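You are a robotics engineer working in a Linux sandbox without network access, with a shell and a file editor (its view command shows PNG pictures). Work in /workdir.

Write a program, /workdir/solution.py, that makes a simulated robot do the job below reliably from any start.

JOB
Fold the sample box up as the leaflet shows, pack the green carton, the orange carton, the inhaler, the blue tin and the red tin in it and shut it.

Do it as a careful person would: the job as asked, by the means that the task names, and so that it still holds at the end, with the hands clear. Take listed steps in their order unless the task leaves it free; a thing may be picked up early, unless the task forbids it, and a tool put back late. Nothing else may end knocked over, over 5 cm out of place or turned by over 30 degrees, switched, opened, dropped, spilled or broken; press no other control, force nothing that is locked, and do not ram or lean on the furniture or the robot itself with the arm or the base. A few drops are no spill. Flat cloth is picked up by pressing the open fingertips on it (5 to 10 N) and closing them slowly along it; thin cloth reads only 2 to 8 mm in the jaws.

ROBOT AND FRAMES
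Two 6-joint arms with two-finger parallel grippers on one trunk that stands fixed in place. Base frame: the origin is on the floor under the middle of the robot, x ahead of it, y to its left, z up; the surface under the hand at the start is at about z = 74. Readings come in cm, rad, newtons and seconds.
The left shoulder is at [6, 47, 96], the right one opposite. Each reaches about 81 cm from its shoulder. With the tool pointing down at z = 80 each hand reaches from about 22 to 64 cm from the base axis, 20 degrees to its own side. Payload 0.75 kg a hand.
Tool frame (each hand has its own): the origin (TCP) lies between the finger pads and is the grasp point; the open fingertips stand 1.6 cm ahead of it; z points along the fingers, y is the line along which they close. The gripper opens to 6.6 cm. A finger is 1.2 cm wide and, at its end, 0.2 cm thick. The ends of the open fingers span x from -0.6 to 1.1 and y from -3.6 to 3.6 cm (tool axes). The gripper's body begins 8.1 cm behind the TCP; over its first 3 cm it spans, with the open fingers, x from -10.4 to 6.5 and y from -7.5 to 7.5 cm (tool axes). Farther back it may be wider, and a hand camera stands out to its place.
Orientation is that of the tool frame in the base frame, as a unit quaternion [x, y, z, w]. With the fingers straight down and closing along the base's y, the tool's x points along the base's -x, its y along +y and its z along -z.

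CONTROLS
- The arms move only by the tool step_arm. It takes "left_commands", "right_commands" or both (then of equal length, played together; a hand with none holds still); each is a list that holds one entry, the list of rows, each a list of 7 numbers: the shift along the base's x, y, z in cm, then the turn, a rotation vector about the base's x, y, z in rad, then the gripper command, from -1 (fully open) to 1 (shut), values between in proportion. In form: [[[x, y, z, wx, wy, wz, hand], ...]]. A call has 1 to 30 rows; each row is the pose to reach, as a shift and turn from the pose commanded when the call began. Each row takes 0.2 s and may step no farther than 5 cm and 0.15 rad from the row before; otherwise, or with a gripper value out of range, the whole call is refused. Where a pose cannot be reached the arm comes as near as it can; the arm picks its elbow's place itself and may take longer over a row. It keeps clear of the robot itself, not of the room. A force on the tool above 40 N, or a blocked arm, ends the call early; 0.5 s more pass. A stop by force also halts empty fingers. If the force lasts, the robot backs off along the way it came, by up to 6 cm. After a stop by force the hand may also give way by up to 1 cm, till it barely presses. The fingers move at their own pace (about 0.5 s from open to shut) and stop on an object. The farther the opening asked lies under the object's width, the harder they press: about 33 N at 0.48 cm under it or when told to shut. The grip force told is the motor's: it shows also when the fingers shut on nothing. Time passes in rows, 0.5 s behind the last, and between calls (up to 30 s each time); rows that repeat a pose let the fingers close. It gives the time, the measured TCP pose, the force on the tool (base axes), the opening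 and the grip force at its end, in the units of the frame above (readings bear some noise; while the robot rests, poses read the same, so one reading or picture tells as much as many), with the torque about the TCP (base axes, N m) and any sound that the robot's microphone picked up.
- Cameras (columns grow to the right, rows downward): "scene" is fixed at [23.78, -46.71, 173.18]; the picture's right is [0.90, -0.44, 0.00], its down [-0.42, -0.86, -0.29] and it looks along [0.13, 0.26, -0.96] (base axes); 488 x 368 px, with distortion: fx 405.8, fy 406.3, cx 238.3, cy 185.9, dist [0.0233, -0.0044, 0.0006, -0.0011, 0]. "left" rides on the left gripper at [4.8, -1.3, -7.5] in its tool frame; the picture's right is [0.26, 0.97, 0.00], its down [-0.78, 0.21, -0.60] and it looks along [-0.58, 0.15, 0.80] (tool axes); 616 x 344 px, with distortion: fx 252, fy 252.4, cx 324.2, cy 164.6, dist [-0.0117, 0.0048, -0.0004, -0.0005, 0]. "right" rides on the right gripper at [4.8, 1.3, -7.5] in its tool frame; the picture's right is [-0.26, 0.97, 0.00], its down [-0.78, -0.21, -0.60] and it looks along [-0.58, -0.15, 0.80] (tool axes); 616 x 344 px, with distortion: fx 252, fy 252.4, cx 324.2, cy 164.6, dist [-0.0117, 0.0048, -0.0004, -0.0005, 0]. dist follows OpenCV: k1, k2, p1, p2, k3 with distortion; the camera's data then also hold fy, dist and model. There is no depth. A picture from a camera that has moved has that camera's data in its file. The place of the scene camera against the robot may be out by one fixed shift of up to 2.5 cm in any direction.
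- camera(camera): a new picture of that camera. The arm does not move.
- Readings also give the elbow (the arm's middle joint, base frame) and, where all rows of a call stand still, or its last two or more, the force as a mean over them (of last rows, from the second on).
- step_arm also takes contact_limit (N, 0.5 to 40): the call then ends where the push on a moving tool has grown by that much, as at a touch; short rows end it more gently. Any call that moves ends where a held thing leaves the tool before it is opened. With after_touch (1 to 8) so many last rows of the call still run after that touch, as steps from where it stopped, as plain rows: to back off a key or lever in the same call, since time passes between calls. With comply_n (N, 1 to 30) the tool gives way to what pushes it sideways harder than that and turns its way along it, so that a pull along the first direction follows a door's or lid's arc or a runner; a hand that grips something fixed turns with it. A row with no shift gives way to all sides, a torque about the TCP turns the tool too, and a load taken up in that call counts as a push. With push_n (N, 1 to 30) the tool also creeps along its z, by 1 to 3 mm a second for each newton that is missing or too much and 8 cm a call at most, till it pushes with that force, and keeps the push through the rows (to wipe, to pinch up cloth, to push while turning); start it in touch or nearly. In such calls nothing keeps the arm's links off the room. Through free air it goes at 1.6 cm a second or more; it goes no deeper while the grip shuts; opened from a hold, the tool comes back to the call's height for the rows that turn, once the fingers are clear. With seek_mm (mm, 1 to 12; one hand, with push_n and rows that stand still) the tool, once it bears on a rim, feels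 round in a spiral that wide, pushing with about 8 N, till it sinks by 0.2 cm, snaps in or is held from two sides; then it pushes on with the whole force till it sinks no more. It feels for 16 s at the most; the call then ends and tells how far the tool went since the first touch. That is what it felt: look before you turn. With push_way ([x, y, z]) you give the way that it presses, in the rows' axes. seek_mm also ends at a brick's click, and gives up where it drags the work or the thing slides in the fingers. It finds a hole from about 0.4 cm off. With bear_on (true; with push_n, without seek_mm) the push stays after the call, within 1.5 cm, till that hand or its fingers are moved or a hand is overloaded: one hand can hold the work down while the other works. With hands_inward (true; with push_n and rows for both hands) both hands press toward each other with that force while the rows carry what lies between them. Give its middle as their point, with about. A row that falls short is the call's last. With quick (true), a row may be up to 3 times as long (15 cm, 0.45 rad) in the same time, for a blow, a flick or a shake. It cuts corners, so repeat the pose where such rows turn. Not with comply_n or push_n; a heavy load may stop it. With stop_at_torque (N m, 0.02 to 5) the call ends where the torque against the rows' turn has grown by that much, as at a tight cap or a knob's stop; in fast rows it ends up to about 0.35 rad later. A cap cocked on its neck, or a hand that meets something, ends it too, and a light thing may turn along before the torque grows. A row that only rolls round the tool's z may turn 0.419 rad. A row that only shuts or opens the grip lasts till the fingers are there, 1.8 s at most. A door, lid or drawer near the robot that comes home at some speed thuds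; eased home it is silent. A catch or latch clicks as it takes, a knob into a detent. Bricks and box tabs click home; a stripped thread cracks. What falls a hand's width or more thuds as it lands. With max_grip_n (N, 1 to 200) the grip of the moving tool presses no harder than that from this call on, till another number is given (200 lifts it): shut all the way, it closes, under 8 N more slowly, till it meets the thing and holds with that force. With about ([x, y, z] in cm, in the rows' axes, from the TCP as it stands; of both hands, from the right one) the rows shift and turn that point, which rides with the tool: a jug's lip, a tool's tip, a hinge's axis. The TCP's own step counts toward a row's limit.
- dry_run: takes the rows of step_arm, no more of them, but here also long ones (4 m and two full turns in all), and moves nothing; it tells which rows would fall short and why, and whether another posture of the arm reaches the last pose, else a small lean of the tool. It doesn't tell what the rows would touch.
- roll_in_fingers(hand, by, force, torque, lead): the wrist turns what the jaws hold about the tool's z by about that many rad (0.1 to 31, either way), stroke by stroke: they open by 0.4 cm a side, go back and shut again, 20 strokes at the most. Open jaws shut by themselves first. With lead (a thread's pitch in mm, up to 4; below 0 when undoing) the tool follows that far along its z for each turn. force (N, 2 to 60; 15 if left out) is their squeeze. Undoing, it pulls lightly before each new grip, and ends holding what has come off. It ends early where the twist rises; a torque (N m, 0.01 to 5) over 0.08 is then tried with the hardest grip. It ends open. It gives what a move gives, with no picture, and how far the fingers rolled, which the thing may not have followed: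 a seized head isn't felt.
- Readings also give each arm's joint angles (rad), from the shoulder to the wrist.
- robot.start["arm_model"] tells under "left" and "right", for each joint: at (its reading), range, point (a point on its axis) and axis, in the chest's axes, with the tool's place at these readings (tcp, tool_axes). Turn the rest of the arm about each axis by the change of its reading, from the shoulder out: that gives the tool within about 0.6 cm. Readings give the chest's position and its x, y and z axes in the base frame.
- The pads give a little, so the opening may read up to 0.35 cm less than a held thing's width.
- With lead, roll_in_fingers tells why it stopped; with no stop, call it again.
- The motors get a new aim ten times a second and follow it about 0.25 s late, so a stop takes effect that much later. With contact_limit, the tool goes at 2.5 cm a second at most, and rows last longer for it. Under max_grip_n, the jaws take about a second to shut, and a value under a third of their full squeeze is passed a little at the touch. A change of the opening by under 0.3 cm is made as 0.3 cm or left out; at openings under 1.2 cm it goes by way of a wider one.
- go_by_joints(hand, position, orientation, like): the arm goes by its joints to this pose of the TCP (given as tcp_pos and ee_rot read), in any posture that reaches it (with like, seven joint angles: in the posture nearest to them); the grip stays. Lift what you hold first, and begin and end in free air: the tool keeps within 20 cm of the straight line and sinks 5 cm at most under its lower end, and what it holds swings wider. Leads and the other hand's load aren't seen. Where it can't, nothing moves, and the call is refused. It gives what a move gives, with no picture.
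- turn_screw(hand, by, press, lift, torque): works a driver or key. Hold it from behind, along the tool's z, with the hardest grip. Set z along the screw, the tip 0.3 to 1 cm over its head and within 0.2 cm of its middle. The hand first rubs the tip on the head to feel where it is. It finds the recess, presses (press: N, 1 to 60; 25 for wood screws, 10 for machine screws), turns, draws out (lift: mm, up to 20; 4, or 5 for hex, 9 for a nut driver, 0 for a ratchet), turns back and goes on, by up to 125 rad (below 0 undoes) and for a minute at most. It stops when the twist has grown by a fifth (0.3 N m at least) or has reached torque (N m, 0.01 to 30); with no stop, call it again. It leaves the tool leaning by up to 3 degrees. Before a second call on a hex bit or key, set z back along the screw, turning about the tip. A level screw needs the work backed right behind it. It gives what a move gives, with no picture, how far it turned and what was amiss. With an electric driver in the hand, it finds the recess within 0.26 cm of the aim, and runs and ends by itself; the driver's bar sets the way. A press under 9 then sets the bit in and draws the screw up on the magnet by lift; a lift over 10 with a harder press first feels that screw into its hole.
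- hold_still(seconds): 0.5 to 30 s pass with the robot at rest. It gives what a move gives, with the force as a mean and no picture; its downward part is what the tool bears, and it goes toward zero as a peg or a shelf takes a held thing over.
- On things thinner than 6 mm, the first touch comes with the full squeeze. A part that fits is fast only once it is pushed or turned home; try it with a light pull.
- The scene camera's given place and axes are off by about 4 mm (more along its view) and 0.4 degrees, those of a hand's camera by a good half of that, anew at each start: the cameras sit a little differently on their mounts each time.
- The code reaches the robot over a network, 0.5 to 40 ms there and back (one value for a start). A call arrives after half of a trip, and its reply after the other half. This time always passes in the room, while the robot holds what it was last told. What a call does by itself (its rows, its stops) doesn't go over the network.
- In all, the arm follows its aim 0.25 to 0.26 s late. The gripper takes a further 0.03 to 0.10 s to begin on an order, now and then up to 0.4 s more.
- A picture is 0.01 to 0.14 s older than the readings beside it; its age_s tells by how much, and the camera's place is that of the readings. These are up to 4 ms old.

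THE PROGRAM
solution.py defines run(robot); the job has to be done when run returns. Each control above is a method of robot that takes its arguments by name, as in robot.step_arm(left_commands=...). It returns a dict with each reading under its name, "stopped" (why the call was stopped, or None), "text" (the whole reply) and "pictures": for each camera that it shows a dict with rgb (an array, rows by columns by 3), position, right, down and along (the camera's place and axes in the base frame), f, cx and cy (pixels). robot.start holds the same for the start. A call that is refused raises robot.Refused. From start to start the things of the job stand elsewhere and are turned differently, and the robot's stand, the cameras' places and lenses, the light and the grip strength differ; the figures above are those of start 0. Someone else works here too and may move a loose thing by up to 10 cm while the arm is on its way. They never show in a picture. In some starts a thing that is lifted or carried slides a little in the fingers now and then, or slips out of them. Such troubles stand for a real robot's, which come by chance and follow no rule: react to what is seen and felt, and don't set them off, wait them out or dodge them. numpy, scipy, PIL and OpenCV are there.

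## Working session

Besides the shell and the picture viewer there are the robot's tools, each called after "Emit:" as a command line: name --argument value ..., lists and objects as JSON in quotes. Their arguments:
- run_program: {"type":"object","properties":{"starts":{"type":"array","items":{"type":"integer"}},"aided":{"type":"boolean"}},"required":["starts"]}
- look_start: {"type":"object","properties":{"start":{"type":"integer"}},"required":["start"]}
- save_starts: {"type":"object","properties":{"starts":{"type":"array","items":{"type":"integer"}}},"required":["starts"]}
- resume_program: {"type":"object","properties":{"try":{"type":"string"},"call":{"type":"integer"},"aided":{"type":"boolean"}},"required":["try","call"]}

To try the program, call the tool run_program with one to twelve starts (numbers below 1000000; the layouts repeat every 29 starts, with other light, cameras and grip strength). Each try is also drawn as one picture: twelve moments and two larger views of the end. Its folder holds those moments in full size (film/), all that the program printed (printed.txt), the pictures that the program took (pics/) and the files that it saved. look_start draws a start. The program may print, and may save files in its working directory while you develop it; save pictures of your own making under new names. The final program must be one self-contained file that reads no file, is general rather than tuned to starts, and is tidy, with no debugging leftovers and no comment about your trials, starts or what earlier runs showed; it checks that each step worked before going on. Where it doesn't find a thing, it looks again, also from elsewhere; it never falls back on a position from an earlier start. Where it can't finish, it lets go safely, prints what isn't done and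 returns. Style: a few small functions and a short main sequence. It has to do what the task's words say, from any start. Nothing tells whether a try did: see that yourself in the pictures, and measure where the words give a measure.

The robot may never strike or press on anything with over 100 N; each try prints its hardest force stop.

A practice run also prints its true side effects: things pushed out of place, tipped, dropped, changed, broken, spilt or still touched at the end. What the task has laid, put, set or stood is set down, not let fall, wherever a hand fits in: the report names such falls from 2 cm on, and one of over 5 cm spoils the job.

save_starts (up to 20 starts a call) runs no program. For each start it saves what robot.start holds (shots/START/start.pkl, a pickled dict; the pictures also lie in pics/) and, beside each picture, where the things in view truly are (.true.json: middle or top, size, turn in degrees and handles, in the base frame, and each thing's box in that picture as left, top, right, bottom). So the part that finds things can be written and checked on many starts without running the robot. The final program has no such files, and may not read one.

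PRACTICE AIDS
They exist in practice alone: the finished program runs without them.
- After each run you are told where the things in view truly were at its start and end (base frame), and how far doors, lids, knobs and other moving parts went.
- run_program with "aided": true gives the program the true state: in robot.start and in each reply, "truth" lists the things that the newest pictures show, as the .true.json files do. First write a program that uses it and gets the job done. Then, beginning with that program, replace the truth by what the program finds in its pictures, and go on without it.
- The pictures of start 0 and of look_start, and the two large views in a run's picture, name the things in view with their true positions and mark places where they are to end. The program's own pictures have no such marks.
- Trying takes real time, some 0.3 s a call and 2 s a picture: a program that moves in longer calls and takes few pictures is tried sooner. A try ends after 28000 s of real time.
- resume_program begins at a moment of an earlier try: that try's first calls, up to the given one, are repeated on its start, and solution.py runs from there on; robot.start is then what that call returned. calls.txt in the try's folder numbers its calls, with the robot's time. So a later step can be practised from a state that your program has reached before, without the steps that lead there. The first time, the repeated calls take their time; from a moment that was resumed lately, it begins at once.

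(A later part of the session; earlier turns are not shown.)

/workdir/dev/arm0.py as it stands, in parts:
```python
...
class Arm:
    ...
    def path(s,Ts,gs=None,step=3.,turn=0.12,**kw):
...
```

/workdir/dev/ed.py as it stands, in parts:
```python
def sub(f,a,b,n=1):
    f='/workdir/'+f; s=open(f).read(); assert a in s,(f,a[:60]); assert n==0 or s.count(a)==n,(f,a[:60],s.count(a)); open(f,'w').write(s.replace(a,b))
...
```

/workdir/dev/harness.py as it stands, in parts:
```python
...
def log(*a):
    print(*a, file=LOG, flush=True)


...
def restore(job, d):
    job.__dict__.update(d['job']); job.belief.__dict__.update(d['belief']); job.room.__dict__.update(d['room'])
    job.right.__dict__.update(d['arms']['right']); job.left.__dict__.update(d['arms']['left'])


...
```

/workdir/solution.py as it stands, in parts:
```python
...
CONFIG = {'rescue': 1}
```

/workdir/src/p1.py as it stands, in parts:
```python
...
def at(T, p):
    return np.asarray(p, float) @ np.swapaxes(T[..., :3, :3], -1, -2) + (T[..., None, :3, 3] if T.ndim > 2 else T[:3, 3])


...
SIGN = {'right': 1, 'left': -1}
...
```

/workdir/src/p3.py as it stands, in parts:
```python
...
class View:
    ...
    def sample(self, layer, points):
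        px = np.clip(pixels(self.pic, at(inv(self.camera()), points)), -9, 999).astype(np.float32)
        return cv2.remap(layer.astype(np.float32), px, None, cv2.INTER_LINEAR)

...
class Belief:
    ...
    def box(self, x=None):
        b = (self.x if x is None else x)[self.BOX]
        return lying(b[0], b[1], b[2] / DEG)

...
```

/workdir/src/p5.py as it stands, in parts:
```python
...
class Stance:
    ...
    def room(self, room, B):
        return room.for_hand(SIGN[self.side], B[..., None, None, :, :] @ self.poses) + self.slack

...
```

```bash
cd /workdir; cat src/p6.py src/p7.py
```

```text
# ---------------------------------------------------------------- folding a panel up from the table

LOCKED = {'front': 89.5, 'top': 82, 'inner': 97, 'far side': 89.5, 'near side': 89.5, 'far front ear': 90, 'near front ear': 90}


def stroke(arm, C, side, length, angle, most):
    """Hold the card down with one fingertip, catch the panel's edge with the other, and swing it up while closing."""
    def low(tilt, width, x, above=0):
        return C @ jaws(side, tilt, width, x, max(CARD, -width * np.sin(tilt * DEG)) + above), width

    def pivot():
        return at(inv(C) @ arm.pose(), TIP + Y * side * arm.opening() / 2)[0]
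    x, tilt = polar(angle) @ (length, CARD / 2) + 0.5 - OPEN, -4.5 if angle < 9 else -0.5
    arm.travel(low(tilt, OPEN, x, 2)[0])
    arm.move(low(tilt, OPEN, x, 1.2), free=True)
    if angle < 9:
        arm.land(low(tilt, OPEN, x)[0])
        arm.press(low(tilt, OPEN, x - 0.4), low(tilt, OPEN, x - 0.8), force=4, speed=3, rub=-5 * C[:3, 0], finger=-side * 3.3, rest=1)
        x = pivot()
        arm.press(low(tilt, OPEN, x), *[low(4.2 * f - 4.7, OPEN - 0.8 * f, x + 0.2 * f) for f in fractions(6)],
                  force=15, speed=5, max_grip_n=11)
    else:
        arm.land(low(tilt, OPEN, x)[0], finger=side * 3.3)
        x = pivot()
        arm.press(low(0, OPEN, x), low(1, 5.9, x), force=15, speed=3, max_grip_n=11, finger=side * 3.3, rest=2)
    width, x, arm.width = arm.opening(), pivot(), max(0, length * np.cos((most - 47) * DEG))
    with suppress(Failed):
        arm.press(C @ jaws(side, 47, width - 0.8, x), force=15, speed=7, finger=side * width / 2, rest=8, holding=True)
    arm.width, x = arm.opening(), pivot()
    arm.press(low(47, min(OPEN, arm.width + 1), x), low(3, OPEN, x), force=3, finger=side * 3, max_grip_n=200, speed=8)
    arm.move(low(0, OPEN, x, 2), free=True)


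def bend_over(arm, C, side, length, angle, most):
    """Hold the card down with one fingertip and lead the standing panel far over with the other, so that it sets upright."""
    back, lever = min(4.8, 5.9 - polar(angle) @ (length, CARD / 2)), 1.7 + 0.3 * length

    def hand(tilt, width, z=CARD):
        return C @ jaws(side, tilt, width, -back, z), width

    def leading(angle):
        d = polar(angle, lever) + polar(angle - 90, CARD / 2) + (back, -CARD / 2)
        return hand(np.arctan2(d[1], d[0]) / DEG, norm(d))
    way = [leading(a) for a in np.linspace(85, most, 6)]
    arm.travel(hand(0, OPEN, 7)[0])
    arm.move(hand(2, OPEN, 1.5), free=True)
    arm.land(hand(2, OPEN)[0], finger=side * 3)
    arm.press(hand(5, back + 1.2), way[0], force=4, speed=6, finger=side * 3)
    with suppress(Failed):
        arm.press(*way[:4], speed=5, finger=side * 1.5)
        arm.press(*way[3:], force=16 if length > 4.5 else 13, speed=4, rest=12)
    arm.press(way[4], way[2], way[0], hand(10, OPEN), force=3, finger=side * 2, speed=8)
    arm.move(hand(0, OPEN, 2), free=True)


class Panel:
    """A panel that is folded up from the table till it rests at `goal` degrees, being bent to `most` for that.

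    Others are the panels that may bend along with it.
    """

    def __init__(self, name, length, goal, most, middle=0, offset=0, others=()):
        self.name, self.length, self.goal, self.most, self.others = name, length, goal, most, others

        def poses(along, side):
            return [self.frame(along) @ T for T in (jaws(side, -4.5, OPEN, length - 6.1, 0.52), jaws(side, 27, 4.5, -0.3),
                                                    jaws(side, 47, 4.5, -0.3), *[jaws(side, tilt, 3, -4.2 * (goal > 70)) for tilt in (30, 44)])]
        self.frame = lambda along: crease(name, middle + along) @ shift(offset, 0, 0)
        self.stance = Stance('right', poses, (0,) if middle else (0, -2.5, 2.5), SIDES)

    def angle(self, job):
        return job.angle(self.name) + (job.angle('inner') if self.name == 'top' else 0)

    def fold(self, job, later=()):
        def act():
            job.make_room(self.stance, later=later)
            along, side = job.choose(self.stance)
            angle = self.angle(job)
            length = self.length - (0.55 * min(1, angle / 30) if self.name == 'front' else 0)
            (stroke if angle < 13.5 * length else bend_over)(job.right, job.box() @ self.frame(along), side, length, angle, self.most)
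            job.overlook(job.right, self.frame(0)[:3, 3])
            job.look(guesses(min(angle + 28, self.goal + 8)))

        def guesses(angle=None):
            angle = job.angle(self.name) if angle is None else angle
            return {self.name: angle, **{name: job.angle(name) for name in self.others}}
        job.attempts(9, f'the {self.name} does not stand', lambda: self.angle(job) >= self.goal, act, guesses)


SIDE_WALLS = [Panel(end + 'side', 4.87, 77, 149, others=(end + 'front ear', end + 'back ear')) for end in ('far ', 'near ')]
FRONT_WALL = [Panel('top', 5.03, 77, 152, offset=0.34, others=['inner']), Panel('front', 5.55, 37, 135, others=['top'])]
LID_PARTS = [Panel('flap', 3.99, 44, 102), Panel('far wing', 4.06, 89, 172, -20.1), Panel('near wing', 4.06, 89, 172, -20.1)]


# ---------------------------------------------------------------- the ears

def sweep(name, side, f, out=2.6, z=CARD):
    """One fingertip pins the floor while the other, from `out` beside the wall, leads an ear in as f goes from 0 to 1."""
    corner = np.array([1 if 'far' in name else -1, 1 if 'front' in name else -1])

    def spot(angle, r):
        return corner * ((9.15, 6.83) + polar(angle + 90, r))
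    pin = spot(142, 3)
    ahead = np.sqrt(OPEN ** 2 - (9.15 + out - abs(pin[0])) ** 2) - 6.83 + abs(pin[1])
    first, far = -np.arctan2(out, ahead) / DEG, np.hypot(out, ahead)
    d = spot(first + (134 - first) * f, far + (3 - far) * min(1, 2 * f) ** 2) - pin
    width = min(OPEN, norm(d))
    return lying(*pin, np.arctan2(d[1], d[0]) / DEG, 0) @ jaws(side, 4 - 40 * max(0, f - 0.8), width, 0, z), width


EARS = {name: Stance('right', lambda side: [sweep(name, side, f)[0] for f in (0, 0.5, 1)], SIDES)
        for name in ('far front ear', 'far back ear', 'near back ear', 'near front ear')}


def fold_ear(job, name, later):
    panel = SIDE_WALLS['near' in name]
    arm, wall = job.right, panel.name

    def act():
        if job.angle(wall) < 70 and max(map(job.angle, panel.others)) < 30:
            panel.fold(job, later)
        job.make_room(EARS[name], later=later)
        (side,), out = job.choose(EARS[name]), 4.68 * np.cos(job.angle(wall) * DEG) + 2.1 - 0.05 * min(0, job.angle(name))

        def hand(f, z=CARD):
            T, width = sweep(name, side, f, min(out, 4.1), z)
            return job.box() @ T, width
        way = [hand(f) for f in np.linspace(0, 1, 12)]
        arm.travel(hand(0, 6.5)[0])
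        arm.settle()
        arm.move(hand(0, 1.2), free=True)
        arm.land(way[0][0], finger=side * 3)
        with suppress(Failed):
            arm.press(*way, force=15, finger=side * 1.5, rest=12, speed=9)
        arm.press(*way[-2:-8:-1], force=4, finger=side * 1.5)
        arm.move(shift(0, 0, 7) @ arm.goal, free=True)
        job.overlook(arm, at(inv(job.box()), arm.goal[:3, 3]))
        job.look({name: 72, wall: 78})
    job.attempts(4, f'the {name} does not stay in', lambda: job.angle(name) > 52, act, lambda: {name: 20, wall: 80})
    with suppress(Failed):
        job.attempts(1, '', lambda: job.angle(wall) > 76, lambda: straighten(job, wall), lambda: {wall: 80})


def straighten(job, wall):
    """Pinch a side wall that leans out and bend it a little past upright."""
    stance = Stance('right', lambda side: [crease(wall) @ jaws(side, 0, 5, -1.2, 1)], SIDES)
    arm, C, (side,) = job.right, job.box() @ crease(wall), job.choose(stance)
    arm.travel(C @ jaws(side, 0, 5, 4.87 * np.cos(job.angle(wall) * DEG) - 3, 5.5), 5)
    arm.move(C @ jaws(side, 0, 5, -1.2, 1), (C @ jaws(side, 0, 0.3, -0.15, 1), 0.3), 0, C @ jaws(side, 14, 0.3, -0.35, 1), rest=6)
    arm.move((C @ jaws(side, 0, 4, -1.5, 1.5), 4), C @ jaws(side, 0, 4, -1.5, 6.5), free=True)
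    job.overlook(arm, crease(wall)[:3, 3])
    job.look({wall: 84})


def fold_walls(job):
    """Leaflet steps 2 to 4: the side walls, the ears, and the front wall with its top creased."""
    steps = [panel.stance for panel in SIDE_WALLS] + list(EARS.values()) + [panel.stance for panel in FRONT_WALL]
    for panel in sorted(SIDE_WALLS, key=lambda panel: -min(0, panel.stance.room(job.room, job.box()).max())):
        panel.fold(job, steps[2:])
    for k, name in enumerate(EARS):
        fold_ear(job, name, steps[3 + k:])
    for panel in FRONT_WALL:
        panel.fold(job, steps[-1:])


# ---------------------------------------------------------------- rolling the front wall over the ears

ACROSS = lying(0, 0, 90, 0)     # x along v


def leaning(degrees):
    """Fingers that point down, and by so much toward the back of the box."""
    return -np.r_[0, polar(degrees)[::-1]]


def pinning(side):
    return tool(leaning(-35), side * X, np.array([0, -3, 0.45]))


def rolling(lean, side, tilt, width, x, z):
    """Jaws that close along v. As they come upright they lean sideways, which lengthens the arm's reach."""
    return ACROSS @ jaws(side, tilt, width, x, z, lean * np.clip(1.45 + tilt / 25, 0, 1))


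PIN = Stance('right', lambda side: [pinning(side)], SIDES)
ROLL = Stance('left', lambda lean, side: [rolling(lean, side, *args) for args in (
    (-45, OPEN, 5.6, 6.4), (-36, 5.5, 2.9, 6.5), (-20, 5, 2.4, 4.9), (2, 1, 6.3, 0.7))], (0, 10, 20), SIDES)


def bear_on(arm, T, width):
    """Hold the floor of the box down till this hand is moved again."""
    arm.travel(T @ shift(0, 0, -8), width)
    arm.settle()
    arm.land(T)
    arm.press(T, force=15, rest=4, bear_on=True)


def roll_over(arm, B, lean, side, start):
    """Push the front wall upright with one finger and lead the inner wall down behind the ears with the other."""
    def pushing(angle, tilt, width=OPEN, gap=0):
        outer = (7.16, CARD / 2) + polar(angle, 3.6) + polar(angle - 90, CARD / 2) + polar(tilt, gap)
        return B @ rolling(lean, side, tilt, width, *outer - polar(tilt, width)), width

    def leading(angle, tilt, gap=0):
        inner = (6.48, 5.05) + polar(angle, 3.9) + polar(angle - 90, CARD / 2)
        width = (7.3 - inner[0]) / np.cos(tilt * DEG) - gap
        return B @ rolling(lean, side, tilt, width, *inner), width
    first = pushing(start, -42, gap=0.75)[0]
    arm.travel(first @ shift(0, 0, -5), over=12)
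    arm.settle()
    for way in ([first], [pushing(a, -43) for a in (start, 58, 70)], [pushing(a, -45) for a in (80, 90)],
                [pushing(90, -47, w) for w in (6, 5.6)], [leading(160, -36)], [leading(175, -27)], [leading(190, -20)],
                [leading(205, -14)], [leading(220, -9, 0.2)]):
        arm.follow(*way, tries=3)


def squeeze_home(arm, B, lean, side):
    """Squeeze the two walls together low down, rocking the fingers till the tabs click into their slots."""
    def hand(tilt, width, z):
        return B @ rolling(lean, side, tilt, width, 7.3 - width * np.cos(tilt * DEG), z + lean / 100)
    for tilt, width, z in ((-4, 3.9, 1.4), (0, 3.6, 0.65), (0, 2.6, 0.6)):
        arm.follow((hand(tilt, width, z), width))
    arm.follow((hand(0, 1.9, 0.6), 0), tries=1, rest=8, max_grip_n=200)
    for _ in range(6):
        for tilt, z in ((-11, 0.8), (1, 0.6)):
            arm.follow(hand(tilt, arm.opening() - 0.15, z), tries=1, rest=3)
        if arm.clicks >= 2 or arm.opening() < 0.9:
            return True
    return False


def lock_front(job):
    """Leaflet step 5."""
    def act():
        job.make_room(ROLL, PIN)
        way = job.choose(ROLL)
        job.park(job.right)
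        job.left.travel(shift(0, 6, 9) @ job.box() @ ROLL.poses[ROLL.choices.index(way), 0], over=14)
        job.look()
        bear_on(job.right, job.box() @ pinning(*job.choose(PIN)), 3)
        roll_over(job.left, job.box(), *way, job.angle('front'))
        job.locked = squeeze_home(job.left, job.box(), *way)
        job.left.let_go()
        job.right.let_go()
        need(job.locked)
        for name, angle in LOCKED.items():
            job.belief.expect(name, angle, 0.5)
        job.park(job.left)
        job.look({'front': 90})
        job.locked = job.angle('front') > 80
    job.attempts(4, 'the front wall is not locked', lambda: job.locked, act, lambda: {'front': 50, 'top': 72, 'inner': 25})


def crease_lid(job):
    """The folds of leaflet step 7, which are made while the table still backs the lid."""
    for k, panel in enumerate(LID_PARTS):
        panel.fold(job, [p.stance for p in LID_PARTS[k + 1:]])


# ---------------------------------------------------------------- raising the back wall and the lid

def on_lid(back, lid, flap=0, panel='lid'):
    angles = {'back': back, 'lid': lid, 'flap': flap}
    return panel_frames([angles.get(name, 0) * DEG for name in NAMES])[NAMES.index(panel)]


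def spreading(end, side, width, z=CARD):
    return lying(6 * end, -9.9, 90 - 9 * end, 0) @ jaws(side, 25, width, 0, z), width


def on_wing(side, back, lid=0):
    return on_lid(back, lid) @ tool(leaning(-45), side * X, np.array([8.6, -19.5, 2]))


def holding_down(side):
    return tool(leaning(23), side * Y, np.array([-4, -1, 0.4]))


SPREAD = {end: Stance('right', lambda side: [spreading(end, side, w)[0] for w in (0.2, OPEN)], SIDES) for end in SIDES}
HOLD = Stance('left', lambda side: [holding_down(side)], [1])
RAISE = Stance('right', lambda side: [on_wing(side, back, 4) for back in (0, 45, 90)], SIDES)


def spread_ear(job, end):
    """Stand behind a back ear and open the fingers, so that it sets square and lets the back wall come up."""
    name = ('far' if end > 0 else 'near') + ' back ear'

    def act():
        job.make_room(SPREAD[end], later=[*SPREAD.values(), HOLD, RAISE])
        arm, B, (side,) = job.right, job.box(), job.choose(SPREAD[end])
        arm.travel(B @ spreading(end, side, 0.2, 6.5)[0], 0.2)
        arm.settle()
        arm.land(B @ spreading(end, side, 0.2)[0])
        arm.press((B @ spreading(end, side, OPEN)[0], OPEN), force=10, finger=side * 2, speed=4, rest=10)
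        arm.press((B @ spreading(end, side, 3)[0], 3), force=4, finger=side * 2, speed=6)
        arm.move(shift(0, 0, 7) @ arm.goal, free=True)
        job.overlook(arm, (6 * end, -7, 0))
        job.belief.expect(name, 86, 3)
        job.look()
    job.attempts(3, f'the {name} is in the way', lambda: job.angle(name) > 79, act)


def raise_lid(job):
    """Leaflet step 6: with the floor held down, the lid is led up by a wing till the back wall stands."""
    def act():
        job.make_room(RAISE, HOLD, later=(*SLOTS.values(), LOWER, TUCK))
        arm, B, (side,) = job.right, job.box(), job.choose(RAISE)
        first = B @ on_wing(side, job.angle('back'), job.angle('lid'))
        arm.travel(first @ shift(0, 0, -5), 3)
        bear_on(job.left, B @ holding_down(1), 0.2)
        arm.settle()
        arm.move(first, 0, max_grip_n=200)
        arm.move(*[B @ on_wing(side, back, 4) for back in range(10, 81, 10) if back > job.angle('back')], speed=8, holding=True)
        arm.follow(B @ on_wing(side, 90, 4), holding=True, rest=7)
        arm.move(*[B @ on_wing(side, back, 95 - back) for back in (80, 70, 60, 50, 40, 28)], speed=8, rest=12)
        arm.move(B @ on_wing(side, 34, 50), B @ on_wing(side, 40, 33), speed=8)
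        arm.move(3, arm.goal @ shift(0, 0, -6))
        job.left.let_go()
        job.park(job.left)
        job.park(arm)
        job.look({'back': 42, 'lid': 20})
    for end in SIDES:
        spread_ear(job, end)
    job.attempts(3, 'the back wall does not stand', lambda: job.angle('back') > 30, act, lambda: {'back': 20, 'lid': 5})


# ---------------------------------------------------------------- shutting

def lid_spot(back, lid, gap=0):
    return at(on_lid(back, lid), (0, -16.24, -0.25 - gap))


def pushing_lid(side, back, lid, gap=0):
    return tool(leaning(-55 + max(0, back + lid - 70) / 3), side * X, lid_spot(back, lid, gap))


def astride(side, lid, behind=-7.5, width=None):
    """One fingertip on the lid and the other behind the back wall, or, with a width given, still above it."""
    d = lid_spot(90, lid)[1:] - (behind, 4.1)
    lean, width = (25, width) if width else (np.arctan2(d[1], d[0]) / DEG, norm(d))
    return tool(leaning(-lean), side * Y, lid_spot(90, lid), side * width / 2), width


def fronting(side, v, z):
    return tool(leaning(45), side * X, np.array([0, v, z]))


def on_flap(side, lid, flap, gap=0):
    return fronting(side, *at(on_lid(90, lid, flap, 'flap'), (0, -27.56, -0.25 - gap))[1:])


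LOWER = Stance('right', lambda side, turned: [pushing_lid(side, 42, 20), pushing_lid(side, 90, 55), astride(turned, 55, width=0.2)[0],
                                              astride(turned, 62)[0], astride(turned, 92)[0]], SIDES, SIDES)
TUCK = Stance('left', lambda side: [fronting(side, 10.5, 4), fronting(side, 7.5, 4), on_flap(side, 66, 108)], SIDES)


def lower_lid(job, side, turned):
    """Push the lid over till its wings are in, and end astride its crease."""
    arm, B, back, lid = job.right, job.box(), job.angle('back'), job.angle('lid')
    first = B @ pushing_lid(side, back, lid, 1)
    arm.travel(shift(*-5 * B[:3, 1]) @ first, 0.2, over=23)
    arm.move(first, free=True)
    arm.settle()
    for angles in ((back, lid), (65, lid + 3), (90, min(lid + 10, 50)), (90, 55)):
        arm.follow(B @ pushing_lid(side, *angles))
    arm.move(*[(B @ astride(turned, 55, width=w)[0], w) for w in (0.2, 6.4)], speed=8)
    for behind in (-8.2, -7.5):
        T, width = astride(turned, 62, behind)
        arm.follow((B @ T, width))


def tuck_flap(job, side, turned):
    """Bend the flap back with the left hand while the right lowers the lid, and push the lid home."""
    left, right, B = job.left, job.right, job.box()

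    def lower(lid):
        T, width = astride(turned, lid)
        right.follow((B @ T, width), speed=5)
    left.move(B @ fronting(side, 10.5, 5), B @ fronting(side, 10.5, 10.5), B @ on_flap(side, 62, job.angle('flap'), 1.2), free=True)
    left.settle()
    left.follow(B @ on_flap(side, 62, 85), speed=5)
    for lid, flap in ((66, 108), (71, 108), (76, 104)):
        left.follow(B @ on_flap(side, lid, flap), speed=5)
        lower(lid)
    left.move(left.goal @ shift(0, 0, -2), speed=5)
    for lid in (84, 93):
        lower(lid)
    right.move(OPEN, shift(*Z - 0.3 * B[:3, 1]) @ right.goal)
    right.move(shift(*8 * Z - 4 * B[:3, 1]) @ right.goal, free=True)


def shut_lid(job):
    """Leaflet step 8."""
    def act():
        job.make_room(LOWER, TUCK)
        (side,), (push, turned), B = job.choose(TUCK), job.choose(LOWER), job.box()
        job.left.travel(B @ fronting(side, 9.5, 4), over=10)
        job.left.settle()
        job.left.move(B @ fronting(side, 7.5, 4), speed=5)
        lower_lid(job, push, turned)
        tuck_flap(job, side, turned)
        job.park(job.left)
        job.overlook(job.right, (0, 0, 0), 22)
        job.belief.expect('flap', 88, 3)
        job.look({'back': 88, 'lid': 92})
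    job.attempts(3, 'the lid does not stay shut', lambda: job.angle('back') + job.angle('lid') > 174, act,
                 lambda: {'back': 45, 'lid': 45})
```

```bash
cd /workdir; cat src/p8.py src/p9.py
```

```text
# ---------------------------------------------------------------- packing

LEANS = np.arange(-40, 41, 10)
FINGERS = np.array([(0.2 + x * (0.65 + 0.42 * back), y * (0.2 + 0.47 * back), 1.6 - back)
                    for back in np.arange(0, 9.1, 0.5) for x in SIDES for y in SIDES])


def gripping(sample, spin, lean, tilt=0):
    """The tool pose, in a sample's frame, with the open fingers astride it and touching what it lies on."""
    R = rot(X * tilt * DEG) @ rot(Y * lean * DEG)
    tip = (-lean / 50, 0, 0.75 * np.sin(abs(lean) * DEG) + OPEN / 2 * np.sin(abs(tilt) * DEG))
    return lying(*sample.grip, spin, 0) @ pose(R, tip) @ tool(-Z, Y, 0)


def in_slot(sample, yaw):
    return lying(*sample.slot, yaw, CARD + 0.55)


def outside(P):
    """How far points (box frame) lie outside the walls."""
    return np.maximum(np.abs(P[..., 0]) - 9.15, np.abs(P[..., 1]) - 6.7)


def box_gap(T, width):
    """The room that the hand has, at poses in the box frame, from the walls and the raised lid."""
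    P = at(T, np.r_[FINGERS + np.sign(FINGERS) * Y * width / 2, HULL[2:]])
    ring = outside(P)
    walls = np.maximum(ring * np.sign(ring[..., :4].mean(-1, keepdims=True)) - 0.2, P[..., 2] - 5.2)
    lid = np.max([P[..., 1] + 6.7 + 0.35 * P[..., 2], np.abs(P[..., 0]) - 10, P[..., 2] - 20], 0)
    return np.minimum(walls, lid).min(-1)


def slot_stance(sample):
    """The ways of setting a sample down in its place that keep the hand off the walls."""
    yaws = range(0, 360, 30) if sample.round else (90, -90)
    stance = Stance('left', lambda spin, lean, yaw: [in_slot(sample, yaw) @ gripping(sample, spin, lean)],
                    [0] if sample.round else (0, 180), LEANS[1:-1], yaws, slack=0.9)
    stance.keep(box_gap(stance.poses[:, 0], sample.width + 0.3) > -0.45)
    return stance


SLOTS = {sample.name: slot_stance(sample) for sample in SAMPLES}


def plan_packing(job, sample, T):
    """The grip on a sample that lies at T, and the pose (box frame) in which the hand sets it down."""
    def worth(spare):
        return np.minimum(spare, 1.5) + 3 * np.minimum(spare, 0)
    room, B, slot = job.room, job.box(), SLOTS[sample.name]
    ways = ([0], LEANS, range(0, 360, 20), [0]) if sample.round else ((0, 180), LEANS, range(-20, 21, 10), range(-18, 19, 9))
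    spin, lean, skew, tilt = lattice(*ways)
    picks = np.array([T @ gripping(sample, *args) for args in zip(spin + skew, lean, tilt)])
    raised = shift(0, 0, 1.5) @ picks
    pick = np.minimum(room.for_hand(-1, raised[:, None]), box_gap(inv(B) @ raised, sample.width + 1.5)) + 0.7
    pick = worth(pick) - 0.015 * np.abs(lean) - 0.006 * tilt ** 2 - 0.05 * np.abs(skew) * (not sample.round)
    place = worth(slot.room(room, B)) + np.minimum(box_gap(slot.poses[:, 0], sample.width + 0.3), 0.5)
    end_spin, end_lean, _ = np.transpose(slot.choices)
    roll = np.abs(ik(-1, picks)[:, None, 5] - ik(-1, B @ slot.poses[:, 0])[:, 5])
    score = pick[:, None] + place - 0.003 * (lean[:, None] - end_lean) ** 2 - 99 * (spin[:, None] != end_spin) - 0.1 * roll
    i, j = np.unravel_index(score.argmax(), score.shape)
    job.debug = (lean[i], skew[i], tilt[i], end_lean[j], round(pick[i], 1), round(place[j], 1), round(roll[i, j], 1))
    return inv(T) @ picks[i], slot.poses[j, 0]


def searches(job, T):
    """The latest views, and then the left hand's and the scene's from above T and from other places over the table."""
    yield from sorted(job.views, key=lambda view: view.name != 'left')
    for p in (T[:2, 3], *at(job.room.board, (Y * 8, Y * -8))[:, :2], job.box()[:2, 3], (50, 0), (32, 25)):
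        job.overlook(job.left, at(inv(job.box()), (*p, TABLE)), 22, (3, 0, 7))
        job.views = [job.view('left'), job.view('scene')]
        yield from job.views


def locate(job, sample):
    """Find a sample, first near where it was last seen."""
    last = job.seen.get(sample.name, job.room.board)
    for k, view in enumerate(searches(job, last)):
        T, quality = sample.find(view, last if k < 5 else lying(45, 5, 0), 15 if k < 5 else 35, job.room)
        if quality > 0.2:
            job.seen[sample.name] = T
            return T
    raise Failed(f'the {sample.name} is not to be seen')


def approach(job, sample):
    """Bring the open hand over a sample till its camera finds it where it was expected."""
    arm, T = job.left, locate(job, sample)
    for _ in range(5):
        grip, place = plan_packing(job, sample, T)
        arm.travel(T @ grip @ shift(0, 0, -6), OPEN)
        job.views, last = [job.view('left'), job.view('scene')], T
        T = locate(job, sample)
        T = T @ lying(0, 0, (heading(last) - heading(T)) * sample.round, 0)
        if np.abs(at(T, sample.points) - at(last, sample.points)).max() < 1.5:
            return T @ grip, place
    raise Failed(f'the {sample.name} cannot be made out')


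def haul(job, T):
    """The way to T: low over the table, and just high enough over the box's walls."""
    way = job.left.route(T, 4.4)[:-1]
    way = way[:1] + [between(A, B, f) for A, B in zip(way, way[1:]) for f in fractions(4)]
    rise = [TABLE + np.interp(outside(at(inv(job.box()) @ P, TIP)), (5, 11), (7.5, 4.4)) - at(P, HULL)[:, 2].min() for P in way]
    return [shift(0, 0, max(0, up)) @ P for P, up in zip(way, rise)]


def packed(job, sample):
    """Whether it was seen in the box, clear of where the lid's wings and flap come down."""
    P = at(inv(job.box()) @ job.seen[sample.name], sample.points)
    return np.abs(P[:, 0]).max() < 8.5 and -7.5 < P[:, 1].min() and P[:, 1].max() < 5.7


def take(arm, sample, T):
    """Feel for what the sample lies on, lift the fingertips a little, and grip."""
    arm.move((T @ shift(0, 0, -2.8), min(OPEN, sample.width + 3)), free=True)
    arm.settle()
    arm.land(T)
    arm.move(shift(0, 0, arm.pose()[2, 3] - T[2, 3] + 0.4 - 2.3 * abs(T[2, 1])) @ T, free=True)
    arm.move(0, max_grip_n=20, rest=3)
    need(abs(arm.opening() - sample.width) < 0.7)


def pack(job, sample):
    def act():
        arm, (pick, place) = job.left, approach(job, sample)
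        take(arm, sample, pick)
        T = job.box() @ place
        arm.move(*haul(job, T), free=True, holding=True)
        need(abs(arm.opening() - sample.width) < 0.7)
        arm.settle()
        arm.move(T, speed=6, holding=True)
        job.seen[sample.name] = job.box() @ in_slot(sample, 90)
        arm.move(sample.width + 0.6, max_grip_n=200, rest=2)
        arm.move(T @ shift(0, 0, -3), shift(0, 0, 5) @ T @ shift(0, 0, -3), free=True)
        job.overlook(arm, (0, 0, 0), 17)
        job.look()
        locate(job, sample)
    job.attempts(5, f'the {sample.name} is not in the box', lambda: packed(job, sample), act)


def pack_all(job):
    job.make_room(*SLOTS.values(), later=(LOWER, TUCK))
    job.park(job.right)
    job.room.load = 0
    for _ in range(2):
        for sample in SAMPLES:
            pack(job, sample)
        for sample in SAMPLES:
            locate(job, sample)
    need(all(packed(job, sample) for sample in SAMPLES), 'not all of the samples lie in the box')


# ---------------------------------------------------------------- the job

STEPS = (('find the things', survey), ('fold the walls', fold_walls), ('lock the front wall', lock_front),
         ('crease the lid', crease_lid), ('raise the lid', raise_lid), ('pack the samples', pack_all),
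         ('shut the lid', shut_lid))


def run(robot):
    job = Job(robot)
    for k, (_, step) in enumerate(STEPS):
        try:
            step(job)
        except (Failed, robot.Refused) as error:
            job.release()
            print(f'Stopped, as {error}. Not done: ' + ', '.join(name for name, _ in STEPS[k:]))
            return
```

```bash
cd /workdir; cat dev/harness.py; cat dev/build.py; cat dev/at.py; cat dev/cl.py; cat dev/lg.py
```

```text
# ================================================================ DEV HARNESS
import pickle, time, sys, os, traceback, copy, resource
np.set_printoptions(precision=2, suppress=True, linewidth=170)
TRUE = {'front': 'front wall', 'top': 'wall top', 'inner': 'inner wall', 'back': 'back wall', 'lid': 'lid', 'flap': 'lid flap'}
for _a, _b in (('far', 'left'), ('near', 'right')):
    TRUE.update({_a + ' side': _b + ' side', _a + ' front ear': _b + ' front ear', _a + ' back ear': _b + ' back ear', _a + ' wing': _b + ' lid wing'})
SHORT = {n: ''.join(w[0] for w in n.split()).upper() if ' ' in n else n for n in TRUE}
LOG = None


def log(*a):
    print(*a, file=LOG, flush=True)


def xyw(T):
    return '(%.1f %.1f %.1f)' % (T[0, 3], T[1, 3], heading(T))


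class Proxy:
    def __init__(s, robot):
        s._r, s.start, s.Refused, s.t, s.truth, s.pics = robot, robot.start, robot.Refused, robot.start.get('t', 0), {}, []
        s.calls, s.fresh = open('calls.pkl', 'wb'), {}
        s.note(robot.start)

    def note(s, r):
        s.t = r.get('t', s.t)
        for t in r.get('truth') or []:
            s.truth[t['name'].replace('sample box ', '')] = t
            s.fresh[t['name'].replace('sample box ', '')] = s.t

    def __getattr__(s, name):
        f = getattr(s._r, name)

        def call(**kw):
            r = f(**kw)
            s.note(r)
            if name == 'camera':
                p = dict(r['pictures'][kw['camera']])
                p['png'] = cv2.imencode('.png', p.pop('rgb'))[1]
                s.pics.append((kw['camera'], p))
            else:
                pickle.dump((s.t, name, kw, {k: v for k, v in r.items() if k not in ('pictures', 'truth', 'arm_model')}, brief(s), sys._getframe(2).f_code.co_name), s.calls)
                s.calls.flush()
                ex = [l[:150] for l in r['text'].split('\n') if 'reach' in l or l.startswith('heard')]
                if r.get('stopped') or ex:
                    log('   ! %.1f' % s.t, re.sub(r'stopped in |; the commanded.*|\(the readings.*| on the tool passed its limit', '', r.get('stopped') or '')[:110], *[e.replace('hand out of reach, approached as far as the arm can', 'reach') for e in ex], '<', ' '.join(sys._getframe(k).f_code.co_name for k in (2, 3, 4)))
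            return r
        return call


def tbox(robot):
    b = robot.truth.get('sample box')
    if b:
        yaw = (b['yaw'] - 180) * DEG
        ax = [robot.truth[n] for n in ('front wall', 'back wall', 'left side', 'right side') if robot.fresh.get(n) == robot.fresh['sample box']]
        if ax:
            yaw += (np.arctan2(ax[0]['axis'][1], ax[0]['axis'][0]) - yaw + np.pi / 4) % (np.pi / 2) - np.pi / 4
        return lying(*b['centre'][:2], yaw / DEG)


def brief(robot):
    B = tbox(robot)
    if B is None:
        return ''
    return xyw(B) + ' tilt %s ' % robot.truth['sample box']['tilt'] + ' '.join('%s=%.0f' % (SHORT[n], robot.truth[m]['now']) for n, m in TRUE.items() if m in robot.truth and abs(robot.truth[m]['now']) > 0.5)


def compare(job):
    robot, B = job.robot, tbox(job.robot)
    s = xyw(job.box())
    if B is None:
        return s + ' ' + ' '.join('%s=%.0f' % (SHORT[n], job.angle(n)) for n in TRUE if abs(job.angle(n)) > 1)
    s += ' off ' + xyw(inv(B) @ job.box())
    for n, m in TRUE.items():
        if m in robot.truth and (abs(robot.truth[m]['now']) > 1 or abs(job.angle(n)) > 1):
            d = job.angle(n) - robot.truth[m]['now']
            s += ' %s=%.0f' % (SHORT[n], robot.truth[m]['now']) + ('(%+.0f)' % d + '*' * int(abs(d) > 8) if abs(d) > 2.5 else '')
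    return s


def state(job):
    d = {k: v for k, v in job.__dict__.items() if k not in ('robot', 'belief', 'room', 'right', 'left', 'angle', 'box', 'views')}
    arms = {a.side: {k: ({q: w for q, w in v.items() if q not in ('pictures', 'truth', 'text', 'arm_model')} if k == 'reading' else v)
                     for k, v in a.__dict__.items() if k not in ('robot', 'belief')} for a in (job.right, job.left)}
    return copy.deepcopy(dict(job=d, arms=arms, belief=job.belief.__dict__, room=job.room.__dict__, t=job.robot.t, step=CURRENT[0], truth=job.robot.truth, fresh=job.robot.fresh))


def restore(job, d):
    job.__dict__.update(d['job']); job.belief.__dict__.update(d['belief']); job.room.__dict__.update(d['room'])
    job.right.__dict__.update(d['arms']['right']); job.left.__dict__.update(d['arms']['left'])


def record(job, kind, before, args):
    with open('looks.pkl', 'ab') as f:
        pickle.dump(dict(kind=kind, before=before, after=state(job), args=args, pics=job.robot.pics), f)
    job.robot.pics = []


CURRENT = [0]
_look = Job.look


def _logged_look(job, *a, **k):
    before, t0 = state(job), time.process_time()
    if CURRENT[0]:
        job.robot.pics = []
    out = _look(job, *a, **k)
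    log('look %.1f' % job.robot.t, compare(job), '| %.2f' % getattr(job.belief, 'share', 0) + ' again' * (len(job.robot.pics) > 3 and CURRENT[0] > 0))
    if CONFIG.get('rescue') and CURRENT[0]:
        robot, B = job.robot, tbox(job.robot)
        E = inv(B) @ job.box()
        if norm(E[:2, 3]) > 1.6 or abs(heading(E)) > 4:
            log('  RESCUE box'); job.belief.place(B, 0.3)
        for n, m in TRUE.items():
            if m in robot.truth and robot.fresh[m] > robot.t - 12 and abs(job.angle(n) - robot.truth[m]['now']) > 9:
                log('  RESCUE', n); job.belief.expect(n, robot.truth[m]['now'], 2)
    if CURRENT[0]:
        record(job, 'look', before, (a, k))
    return out


_locate = locate


def locate(job, sample):
    before = state(job)
    T = _locate(job, sample)
    t = job.robot.truth.get(sample.name)
    if CURRENT[0]:
        log('  locate %.1f' % job.robot.t, sample.name, xyw(T), 'in box', xyw(inv(job.box()) @ T), *(['off', xyw(inv(lying(*t['centre'][:2], t['yaw'])) @ T), 'z', t['centre'][2], 'tilt', t['tilt']] if t else []))
        record(job, 'locate', before, sample.name)
    return T


_take = take


def take(arm, sample, T):
    log('> take', sample.name, JOB[0].debug)
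    try:
        _take(arm, sample, T)
    finally:
        log('  opening', arm.opening(), 'dz %.2f' % (arm.pose()[2, 3] - T[2, 3]))


JOB = []


Job.look = _logged_look


def _trace(name, show):
    f = globals().get(name)

    def g(*a, **k):
        log('>', name, show(*a))
        try:
            return f(*a, **k)
        except Failed as e:
            log('  FAILED in', name, e)
            raise
    if f:
        globals()[name] = g


_trace('stroke', lambda arm, C, side, length, angle, most: 'side %d len %.1f from %.0f' % (side, length, angle))
_trace('bend_over', lambda arm, C, side, length, angle, most: 'side %d len %.1f from %.0f' % (side, length, angle))
_trace('carry', lambda job, grip, via, goal: xyw(goal))
for _n in ('fold_ear', 'straighten', 'spread_ear'):
    _trace(_n, lambda job, name, *a: name)
for _n in ('roll_over', 'squeeze_home', 'lower_lid', 'tuck_flap', 'bear_on'):
    _trace(_n, lambda *a: '')


def run(robot):
    global LOG
    LOG = open('log.txt', 'w')
    robot = Proxy(robot)
    job, first = Job(robot), 0
    JOB.append(job)
    if CONFIG.get('resume'):
        best = None
        with open('/workdir/runs/%s/looks.pkl' % CONFIG['resume'], 'rb') as f:
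            try:
                while True:
                    d = pickle.load(f)['after']
                    if best is None or abs(d['t'] - robot.t) <= abs(best['t'] - robot.t):
                        best = d
            except EOFError:
                pass
        restore(job, best)
        robot.truth = {**best['truth'], **robot.truth}; robot.fresh = {**best['fresh'], **robot.fresh}
        first = CONFIG.get('first', max(1, best['step']))
        log('resumed', CONFIG['resume'], best['t'], robot.t, first)
        CURRENT[0] = first
        record(job, 'resume', state(job), None)
    try:
        if 'patch' in CONFIG:
            exec(CONFIG['patch'], globals(), dict(job=job))
        for k, (name, step) in enumerate(STEPS):
            if first <= k <= CONFIG.get('last', 99):
                CURRENT[0] = k
                log('==', name, '%.0f' % robot.t)
                before = state(job)
                step(job)
                if k == 0:
                    record(job, 'survey', before, None)
                    log('leaflet', xyw(job.room.leaflet), 'board', xyw(job.room.board), compare(job), 'edge', job.room.edge, 'calib', job.belief.x[:6] / DEG, job.belief.x[12:18] / DEG)
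        log('DONE %.0f' % robot.t)
    except (Failed, robot.Refused) as error:
        log('STOPPED', error, '%.0f' % robot.t, traceback.format_exc().split('\n')[-4].strip()[:100])
        job.release()
    except Exception:
        log('CRASH', traceback.format_exc())
    log('cpu %.0f mem %.0f' % (time.process_time(), resource.getrusage(0).ru_maxrss / 1024))
"""build.py final | build.py key=value ..."""
import glob,sys
src=''.join(open(f).read() for f in sorted(glob.glob('/workdir/src/p[0-9].py')))
if sys.argv[1:]!=['final']:
    cfg={}
    for a in sys.argv[1:]:
        k,v=a.split('=',1); cfg[k]=int(v) if v.isdigit() else open(v[1:]).read() if v.startswith('@') else v
    src+=open('/workdir/dev/harness.py').read()+'\n\nCONFIG = %r\n'%cfg
compile(src,'solution.py','exec'); open('/workdir/solution.py','w').write(src); print(len(src.split('\n')),'lines')
import sys,glob
d=glob.glob('/workdir/runs/%s*'%sys.argv[1])[0]; t=float(sys.argv[2])
L=[l.split() for l in open(d+'/calls.txt')]; c=[l for l in L if abs(float(l[1])-t)<0.11 and l[3]=='camera']
print(d.split('/')[-1],c[-3:])
"""cl.py RUN t0 t1 [crease] : calls with the fingertips in the (true box) crease frame"""
from lib import *
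run,t0,t1=sys.argv[1],float(sys.argv[2]),float(sys.argv[3])
C=crease(sys.argv[4]) if len(sys.argv)>4 else np.eye(4)
recs=records(run); st=min(recs,key=lambda r:abs(r['after']['t']-t0))['after']; b=belief_of(st)
tb=st['truth']['sample box']; old={}
for t,name,kw,r,br,who in calls(run):
    if not t0<=t<=t1: continue
    side='left' if 'left_commands' in kw else 'right'
    m=re.match(r'\((\S+) (\S+) (\S+)\) tilt (\S+) (.*)',br)
    if m:
        B=lying(*map(float,m.groups()[:3])); new=dict(x.split('=') for x in m[5].split())
        if 'off' not in old: old['off']=inv(B)@b.box()
        ch=' '.join('%s=%s'%kv for kv in new.items() if old.get(kv[0])!=kv[1]); old.update(new); B=B@old['off']
    else: B,ch=b.box(),''
    T=inv(B@C)@fk(SIGN[side],np.delete(r[side+'_joint angles'],2)+b.x[Belief.JOINTS[side]]); w=r[side+'_gripper_width']
    f=lambda p:'(%.1f %.1f %.1f)'%tuple(p)
    o={k:v for k,v in kw.items() if 'commands' not in k and k!='push_way'}
    print('%.1f'%t,side[0],who[:8],'n%d'%len(kw[side+'_commands'][0]),' '.join('%s=%s'%(k[:4],v) for k,v in o.items()),f(at(T,TIP-Y*w/2)),f(at(T,TIP+Y*w/2)),'w%.2f g%.0f'%(w,r[side+'_grip_force']),'F(%.0f %.0f %.0f)'%tuple((B@C)[:3,:3].T@r[side+'_wrist_force']),m and '[%s %s %s t%s]'%m.groups()[:4],ch,'STOP' if r['stopped'] else '')
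"""lg.py RUN [t0 [t1]] : compact log"""
import sys,re,glob
t0=float(sys.argv[2]) if sys.argv[2:] else 0; t1=float(sys.argv[3]) if sys.argv[3:] else 1e9
for d in sorted(glob.glob('/workdir/runs/%s*'%sys.argv[1]) if '_' not in sys.argv[1] else ['/workdir/runs/'+sys.argv[1]]):
    print('\n#####',d.split('/')[-1],end=''); old={}; box=None; t=0
    for l in open(d+'/log.txt'):
        l=l.rstrip(); out=''
        m=re.match(r'look (\S+) \((.*?)\) off \((.*?)\)(.*)\| (.*)',l)
        if m:
            t=float(m[1]); b=list(map(float,m[2].split())); off=list(map(float,m[3].split())); ch=[]
            for a in m[4].split():
                k,v=a.split('='); x=float(re.match(r'-?\d+',v)[0]); e=re.search(r'\((.*)\)',v)
                if abs(x-old.get(k,0))>4 or '*' in v: ch.append('%s=%d%s'%(k,x,'(%s)'%e[1] if e and abs(float(e[1]))>5 else '')); old[k]=x
            out=' '+' '.join(ch)
            if box is None or abs(b[0]-box[0])+abs(b[1]-box[1])>3 or abs(b[2]-box[2])>6: out+=' @%.0f,%.0f,%.0f'%tuple(b); box=b
            if abs(off[0])>1.2 or abs(off[1])>1.2 or abs(off[2])>2: out+=' OFF(%s)'%m[3]
            if 'again' in m[5] or float(m[5][:4])<0.6: out+=' share '+m[5]
            out+=' t%.0f;'%t
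        elif l.startswith('=='): t=float(l.split()[-1]); out='\n'+l
        elif l.startswith('> stroke'): out=' s'+'+-'[' -1' in l[:16]]
        elif l.startswith('> bend'): out=' B'
        elif l.startswith('>'): out=' '+re.sub(r'np\.\w+\((.*?)\)',r'\1',l[2:]).replace('fold_ear','E').replace('far ','f').replace('near ','n').replace('front ear','f').replace('back ear','b')
        elif l.startswith('   !'):
            m=re.match(r'   ! (\S+) (.*?)< (.*)',l); t=float(m[1]); w=m[2]
            if 'left the tool' in w and 'pack' not in m[3] and 'act' not in m[3]: continue
            out=' !%s[%s %s]'%(m[1],re.sub(r'row \d+ \((.)\w+ hand\): the ',r'\1 ',w).strip()[:90],m[3].split()[-1])
        elif l.startswith('leaflet') or l.startswith('cpu'): continue
        elif l.startswith('  RESCUE'): out=' R:'+l[9:]
        elif l.startswith('  locate'): t=float(l.split()[1]); out='\n  '+l[9:]
        else: out=' '+l.strip()[:200] if l.startswith('  ') else '\n'+l[:200]
        if t0<=t<=t1: print(out,end='')
print()
```

```bash
cd /workdir; python dev/lg.py 080_start5 | tail -30; python dev/lg.py 080_start11 | tail -22; ls runs | tail -20
```

```text
##### 080_start5
== find the things 0
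== fold the walls 62 s+ FS=17 @36,-15,7 t89; s+ FS=33 t107; s+ FS=70 t125; B FS=80 @33,-16,9 t146; carry (41.0 -18.0 5.0)  @41,-18,4 t159; s- NS=17 t178; s- NS=30 t195; s- NS=57 t212; s- NS=71 t229; B !243.1[r force at 42 N bend_over] NS=78 NFE=-8 NBE=-8 t248; E ff FFE=63 @41,-20,11 t275; E fb FBE=71 t299; E nb NBE=66 t323; straighten nside  t334; E nf !350.2[r held thing left the tool act] !351.0[r held thing left the tool act] NFE=74 t360; s- top=8 t380; s- top=19 t399; s-  t416; s- top=26 inner=5 t434; s- top=64 t451; B top=79 @41,-23,10 t471; s- front=16 t491; s- front=26 FS=73 NS=73 t508; s- front=39 top=73 t525;
== lock the front wall 525 carry (37.0 -9.0 10.0) front=30 FS=80 FFE=69 @37,-9,11 t540;  t548; bear_on roll_over !578.7[l force at 40 N roll_over] FAILED in roll_over a move was stopped front=51 inner=16(+8) FFE=79(-15) NS=78 t585; R:far front ear  t592; bear_on roll_over squeeze_home !665.2[heard: click, click squeeze_home] front=89 top=86 inner=93 FS=89 FFE=90 NS=89 NFE=90 t676;
== crease the lid 676 s+  t696; s+ flap=28 t715; s+ flap=57 t732; s+ FW=13 t759; s+ FW=38 @36,-10,3 t781; s+ FW=73 t799; B FW=97 t820; carry (40.0 -9.0 0.0)  @40,-9,-0 t832; s- NW=24 t850; s- NW=37 t867; s- NW=70 t884; B NW=92(+23) t904; R:near wing
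== raise the lid 904 spread_ear 1 FBE=82 t920; spread_ear -1 NBE=88 t935; carry (31.0 -12.0 0.0)  @31,-12,-0 t948; bear_on back=40 lid=28 FW=90 t998;
== pack the samples 998
CRASH Traceback (most recent call last): File "solution.py", line 1789, in run step(job) ~~~~^^^^^ File "solution.py", line 1561, in pack_all pack(job, sample) ~~~~^^^^^^^^^^^^^ File "solution.py", line 1552, in pack job.attempts(5, f'the {sample.name} is not in the box', lambda: packed(job, sample), act) ~~~~~~~~~~~~^^^^^^^^^^^^^^^^^^^^^^^^^^^^^^^^^^^^^^^^^^^^^^^^^^^^^^^^^^^^^^^^^^^^^^^^^^^^^ File "solution.py", line 886, in attempts if done(): ~~~~^^ File "solution.py", line 1552, in <lambda> job.attempts(5, f'the {sample.name} is not in the box', lambda: packed(job, sample), act) ~~~~~~^^^^^^^^^^^^^ File "solution.py", line 1523, in packed P = at(inv(job.box()) @ job.seen[sample.name], sample.points) ~~~~~~~~^^^^^^^^^^^^^
KeyError: 'green carton'


##### 080_start11
== find the things 0
== fold the walls 61 s+ FS=17 @34,-23,-7 t86; s+ FS=33 t103; s+ FS=68 t122; B !136.0[r force at 40 N bend_over] FS=79 FFE=-9 FBE=-9 @32,-23,-5 t141; carry (41.0 -22.5 -5.0)  @42,-23,-5 t154; s- NS=14 t177; s- NS=29 t194; s- NS=55 t212; s- NS=69 t229; B NS=78 NFE=-9 NBE=-9 t249; E ff FS=74 FFE=67 t274; straighten fside FS=79 t286; E fb FS=74 FBE=70 t314; straighten fside FS=79 t325; E nb NBE=66 @42,-23,3 t350; straighten nside  t361; E nf !377.6[r held thing left the tool act] !378.4[r held thing left the tool act] NFE=68 @41,-24,-12 t387; straighten nside  t399; s- top=13 t420; s- top=21 t437; s- top=30(+9) inner=2(-10) t454; R:inner s- top=61 @41,-28,-10 t472; s- top=77 t489; s- front=20 t508; s- front=35 FS=71 NS=71 @40,-30,-9 t525; s- front=46 top=66 FFE=72 t542;
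== lock the front wall 542 carry (34.0 -12.0 -10.0) front=41 FS=78 @35,-12,-10 t559;  t566; bear_on roll_over !599.3[l force at 40 N roll_over] FAILED in roll_over a move was stopped front=52(-6) inner=14(+7) FFE=78(-9) NS=78 NFE=78(-8) t606; R:far front ear NFE=78(-8) t614; bear_on roll_over !651.6[l force at 40 N roll_over] FAILED in roll_over a move was stopped top=60(+9) inner=33(-6) t658; R:top  t665; bear_on roll_over squeeze_home !725.8[heard: click, click squeeze_home] front=90 top=82 inner=97 FS=89 FFE=90 NS=89 NFE=90 t736;
== crease the lid 736 s+ flap=24 t757; s+ flap=38 t774; s+ flap=55 t791; s+  t813; s+ FW=18 t831; s+ FW=44 t848; s+ FW=49 @34,-12,-21 t865; carry (46.0 -12.0 -20.0)  @46,-12,-20 t878; s+ FW=81 t895; B FW=91 t914; s-  t934; carry (45.0 -12.0 -15.0)  t947; s- NW=30 t966; s- NW=68 t983; B NW=87 @46,-12,-9 t1004; B NW=96 t1024;
== raise the lid 1024 spread_ear 1 FBE=85 t1041; spread_ear -1 NBE=86 t1057; carry (31.0 -12.0 0.0)  @31,-12,0 t1072; bear_on back=36 lid=32 t1119;
== pack the samples 1119
CRASH Traceback (most recent call last): File "solution.py", line 1789, in run step(job) ~~~~^^^^^ File "solution.py", line 1561, in pack_all pack(job, sample) ~~~~^^^^^^^^^^^^^ File "solution.py", line 1552, in pack job.attempts(5, f'the {sample.name} is not in the box', lambda: packed(job, sample), act) ~~~~~~~~~~~~^^^^^^^^^^^^^^^^^^^^^^^^^^^^^^^^^^^^^^^^^^^^^^^^^^^^^^^^^^^^^^^^^^^^^^^^^^^^^ File "solution.py", line 886, in attempts if done(): ~~~~^^ File "solution.py", line 1552, in <lambda> job.attempts(5, f'the {sample.name} is not in the box', lambda: packed(job, sample), act) ~~~~~~^^^^^^^^^^^^^ File "solution.py", line 1523, in packed P = at(inv(job.box()) @ job.seen[sample.name], sample.points) ~~~~~~~~^^^^^^^^^^^^^
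KeyError: 'green carton'

078_start24
078_start25
078_start26
078_start6
079_start0
079_start11
079_start14
079_start18
079_start21
079_start25
079_start3
079_start5
080_start0
080_start11
080_start14
080_start18
080_start21
080_start25
080_start3
080_start5
```

```bash
cd /workdir; cat dev/ed.py; python - <<'E'
import sys; sys.path.insert(0,'dev')
from ed import *
sub('p8',"""    P = at(inv(job.box()) @ job.seen[sample.name], sample.points)
""","""    P = at(inv(job.box()) @ job.seen.get(sample.name, job.room.board), sample.points)
""")
s=open('dev/harness.py').read()
a=s.index("        with open('/workdir/runs/%s/looks.pkl'"); b=s.index("        restore(job, best)")
s=s[:a]+"""        import glob
        for folder in [g for pat in str(CONFIG['resume']).split(',') for g in glob.glob('/workdir/runs/%s*/looks.pkl' % pat)]:
            with open(folder, 'rb') as f:
                try:
                    while True:
                        d = pickle.load(f)['after']
                        d['miss'] = abs(d['t'] - robot.t) + sum(norm(np.array(d['arms'][a]['reading'][a + '_joint angles']) - robot.start[a + '_joint angles']) for a in SIGN) * 20
                        d['folder'] = folder
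                        if best is None or d['miss'] <= best['miss']:
                            best = d
                except (EOFError, pickle.UnpicklingError):
                    pass
"""+s[b:]
s=s.replace("log('resumed', CONFIG['resume'], best['t']","log('resumed', best['folder'].split('/')[-2], round(best['miss'], 2), best['t']")
open('dev/harness.py','w').write(s)
s=open('dev/build.py').read().replace("int(v) if v.isdigit()","int(v) if v.isdigit() and k!='resume'")
open('dev/build.py','w').write(s)
E
python dev/build.py resume=080 first=5 rescue=1; python dev/at.py 080_start5 998.0; grep look runs/080_start5/log.txt | tail -1;  grep look runs/080_start11/log.txt | tail -1; tail -3 runs/080_start5/calls.txt; tail -3 runs/080_start11/calls.txt; tail -12 runs/080_start5/calls.txt | cut -c1-80
```

```text
def sub(f,a,b,n=1):
    f='/workdir/'+f; s=open(f).read(); assert a in s,(f,a[:60]); assert n==0 or s.count(a)==n,(f,a[:60],s.count(a)); open(f,'w').write(s.replace(a,b))
def cut(f,a,z,b):
    """replace from the start of a up to (not including) z"""
    f='/workdir/'+f; s=open(f).read(); i=s.index(a); j=s.index(z,i+1) if z else len(s); open(f,'w').write(s[:i]+b+s[j:])
1803 lines
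080_start5 [['690', '997.9', 's', 'camera'], ['691', '997.9', 's', 'camera'], ['692', '998.0', 's', 'camera']]
look 997.9 (30.7 -11.3 -0.5) off (0.5 -0.1 0.1) front=89 top=86(-4) inner=93(+4) back=40 lid=28 flap=57 FS=89 FFE=90 FBE=85(-3) FW=90(+5) NS=89 NFE=90 NBE=88 NW=92 | 0.91
look 1118.6 (31.1 -11.7 0.3) off (0.1 -0.3 -0.2) front=90 top=82 inner=97 back=36 lid=32(-3) flap=54 FS=89 FFE=90 FBE=85 FW=89 NS=89 NFE=90 NBE=86 NW=96 | 0.93
691 997.9 s camera
692 998.0 s camera
693 1000.6 s step_arm
794 1118.6 s camera
795 1118.7 s camera
796 1121.4 s step_arm
682 981.8 s step_arm
683 983.1 s step_arm
684 984.8 s step_arm
685 985.9 s step_arm
686 986.7 s step_arm
687 988.0 s step_arm
688 991.5 s step_arm
689 997.9 s step_arm
690 997.9 s camera
691 997.9 s camera
692 998.0 s camera
693 1000.6 s step_armTraceback (most recent call last):
  File "<stdin>", line 3, in <module>
  File "/workdir/dev/ed.py", line 2, in sub
    f='/workdir/'+f; s=open(f).read(); assert a in s,(f,a[:60]); assert n==0 or s.count(a)==n,(f,a[:60],s.count(a)); open(f,'w').write(s.replace(a,b))
                       ~~~~^^^
FileNotFoundError: [Errno 2] No such file or directory: '/workdir/p8'
```

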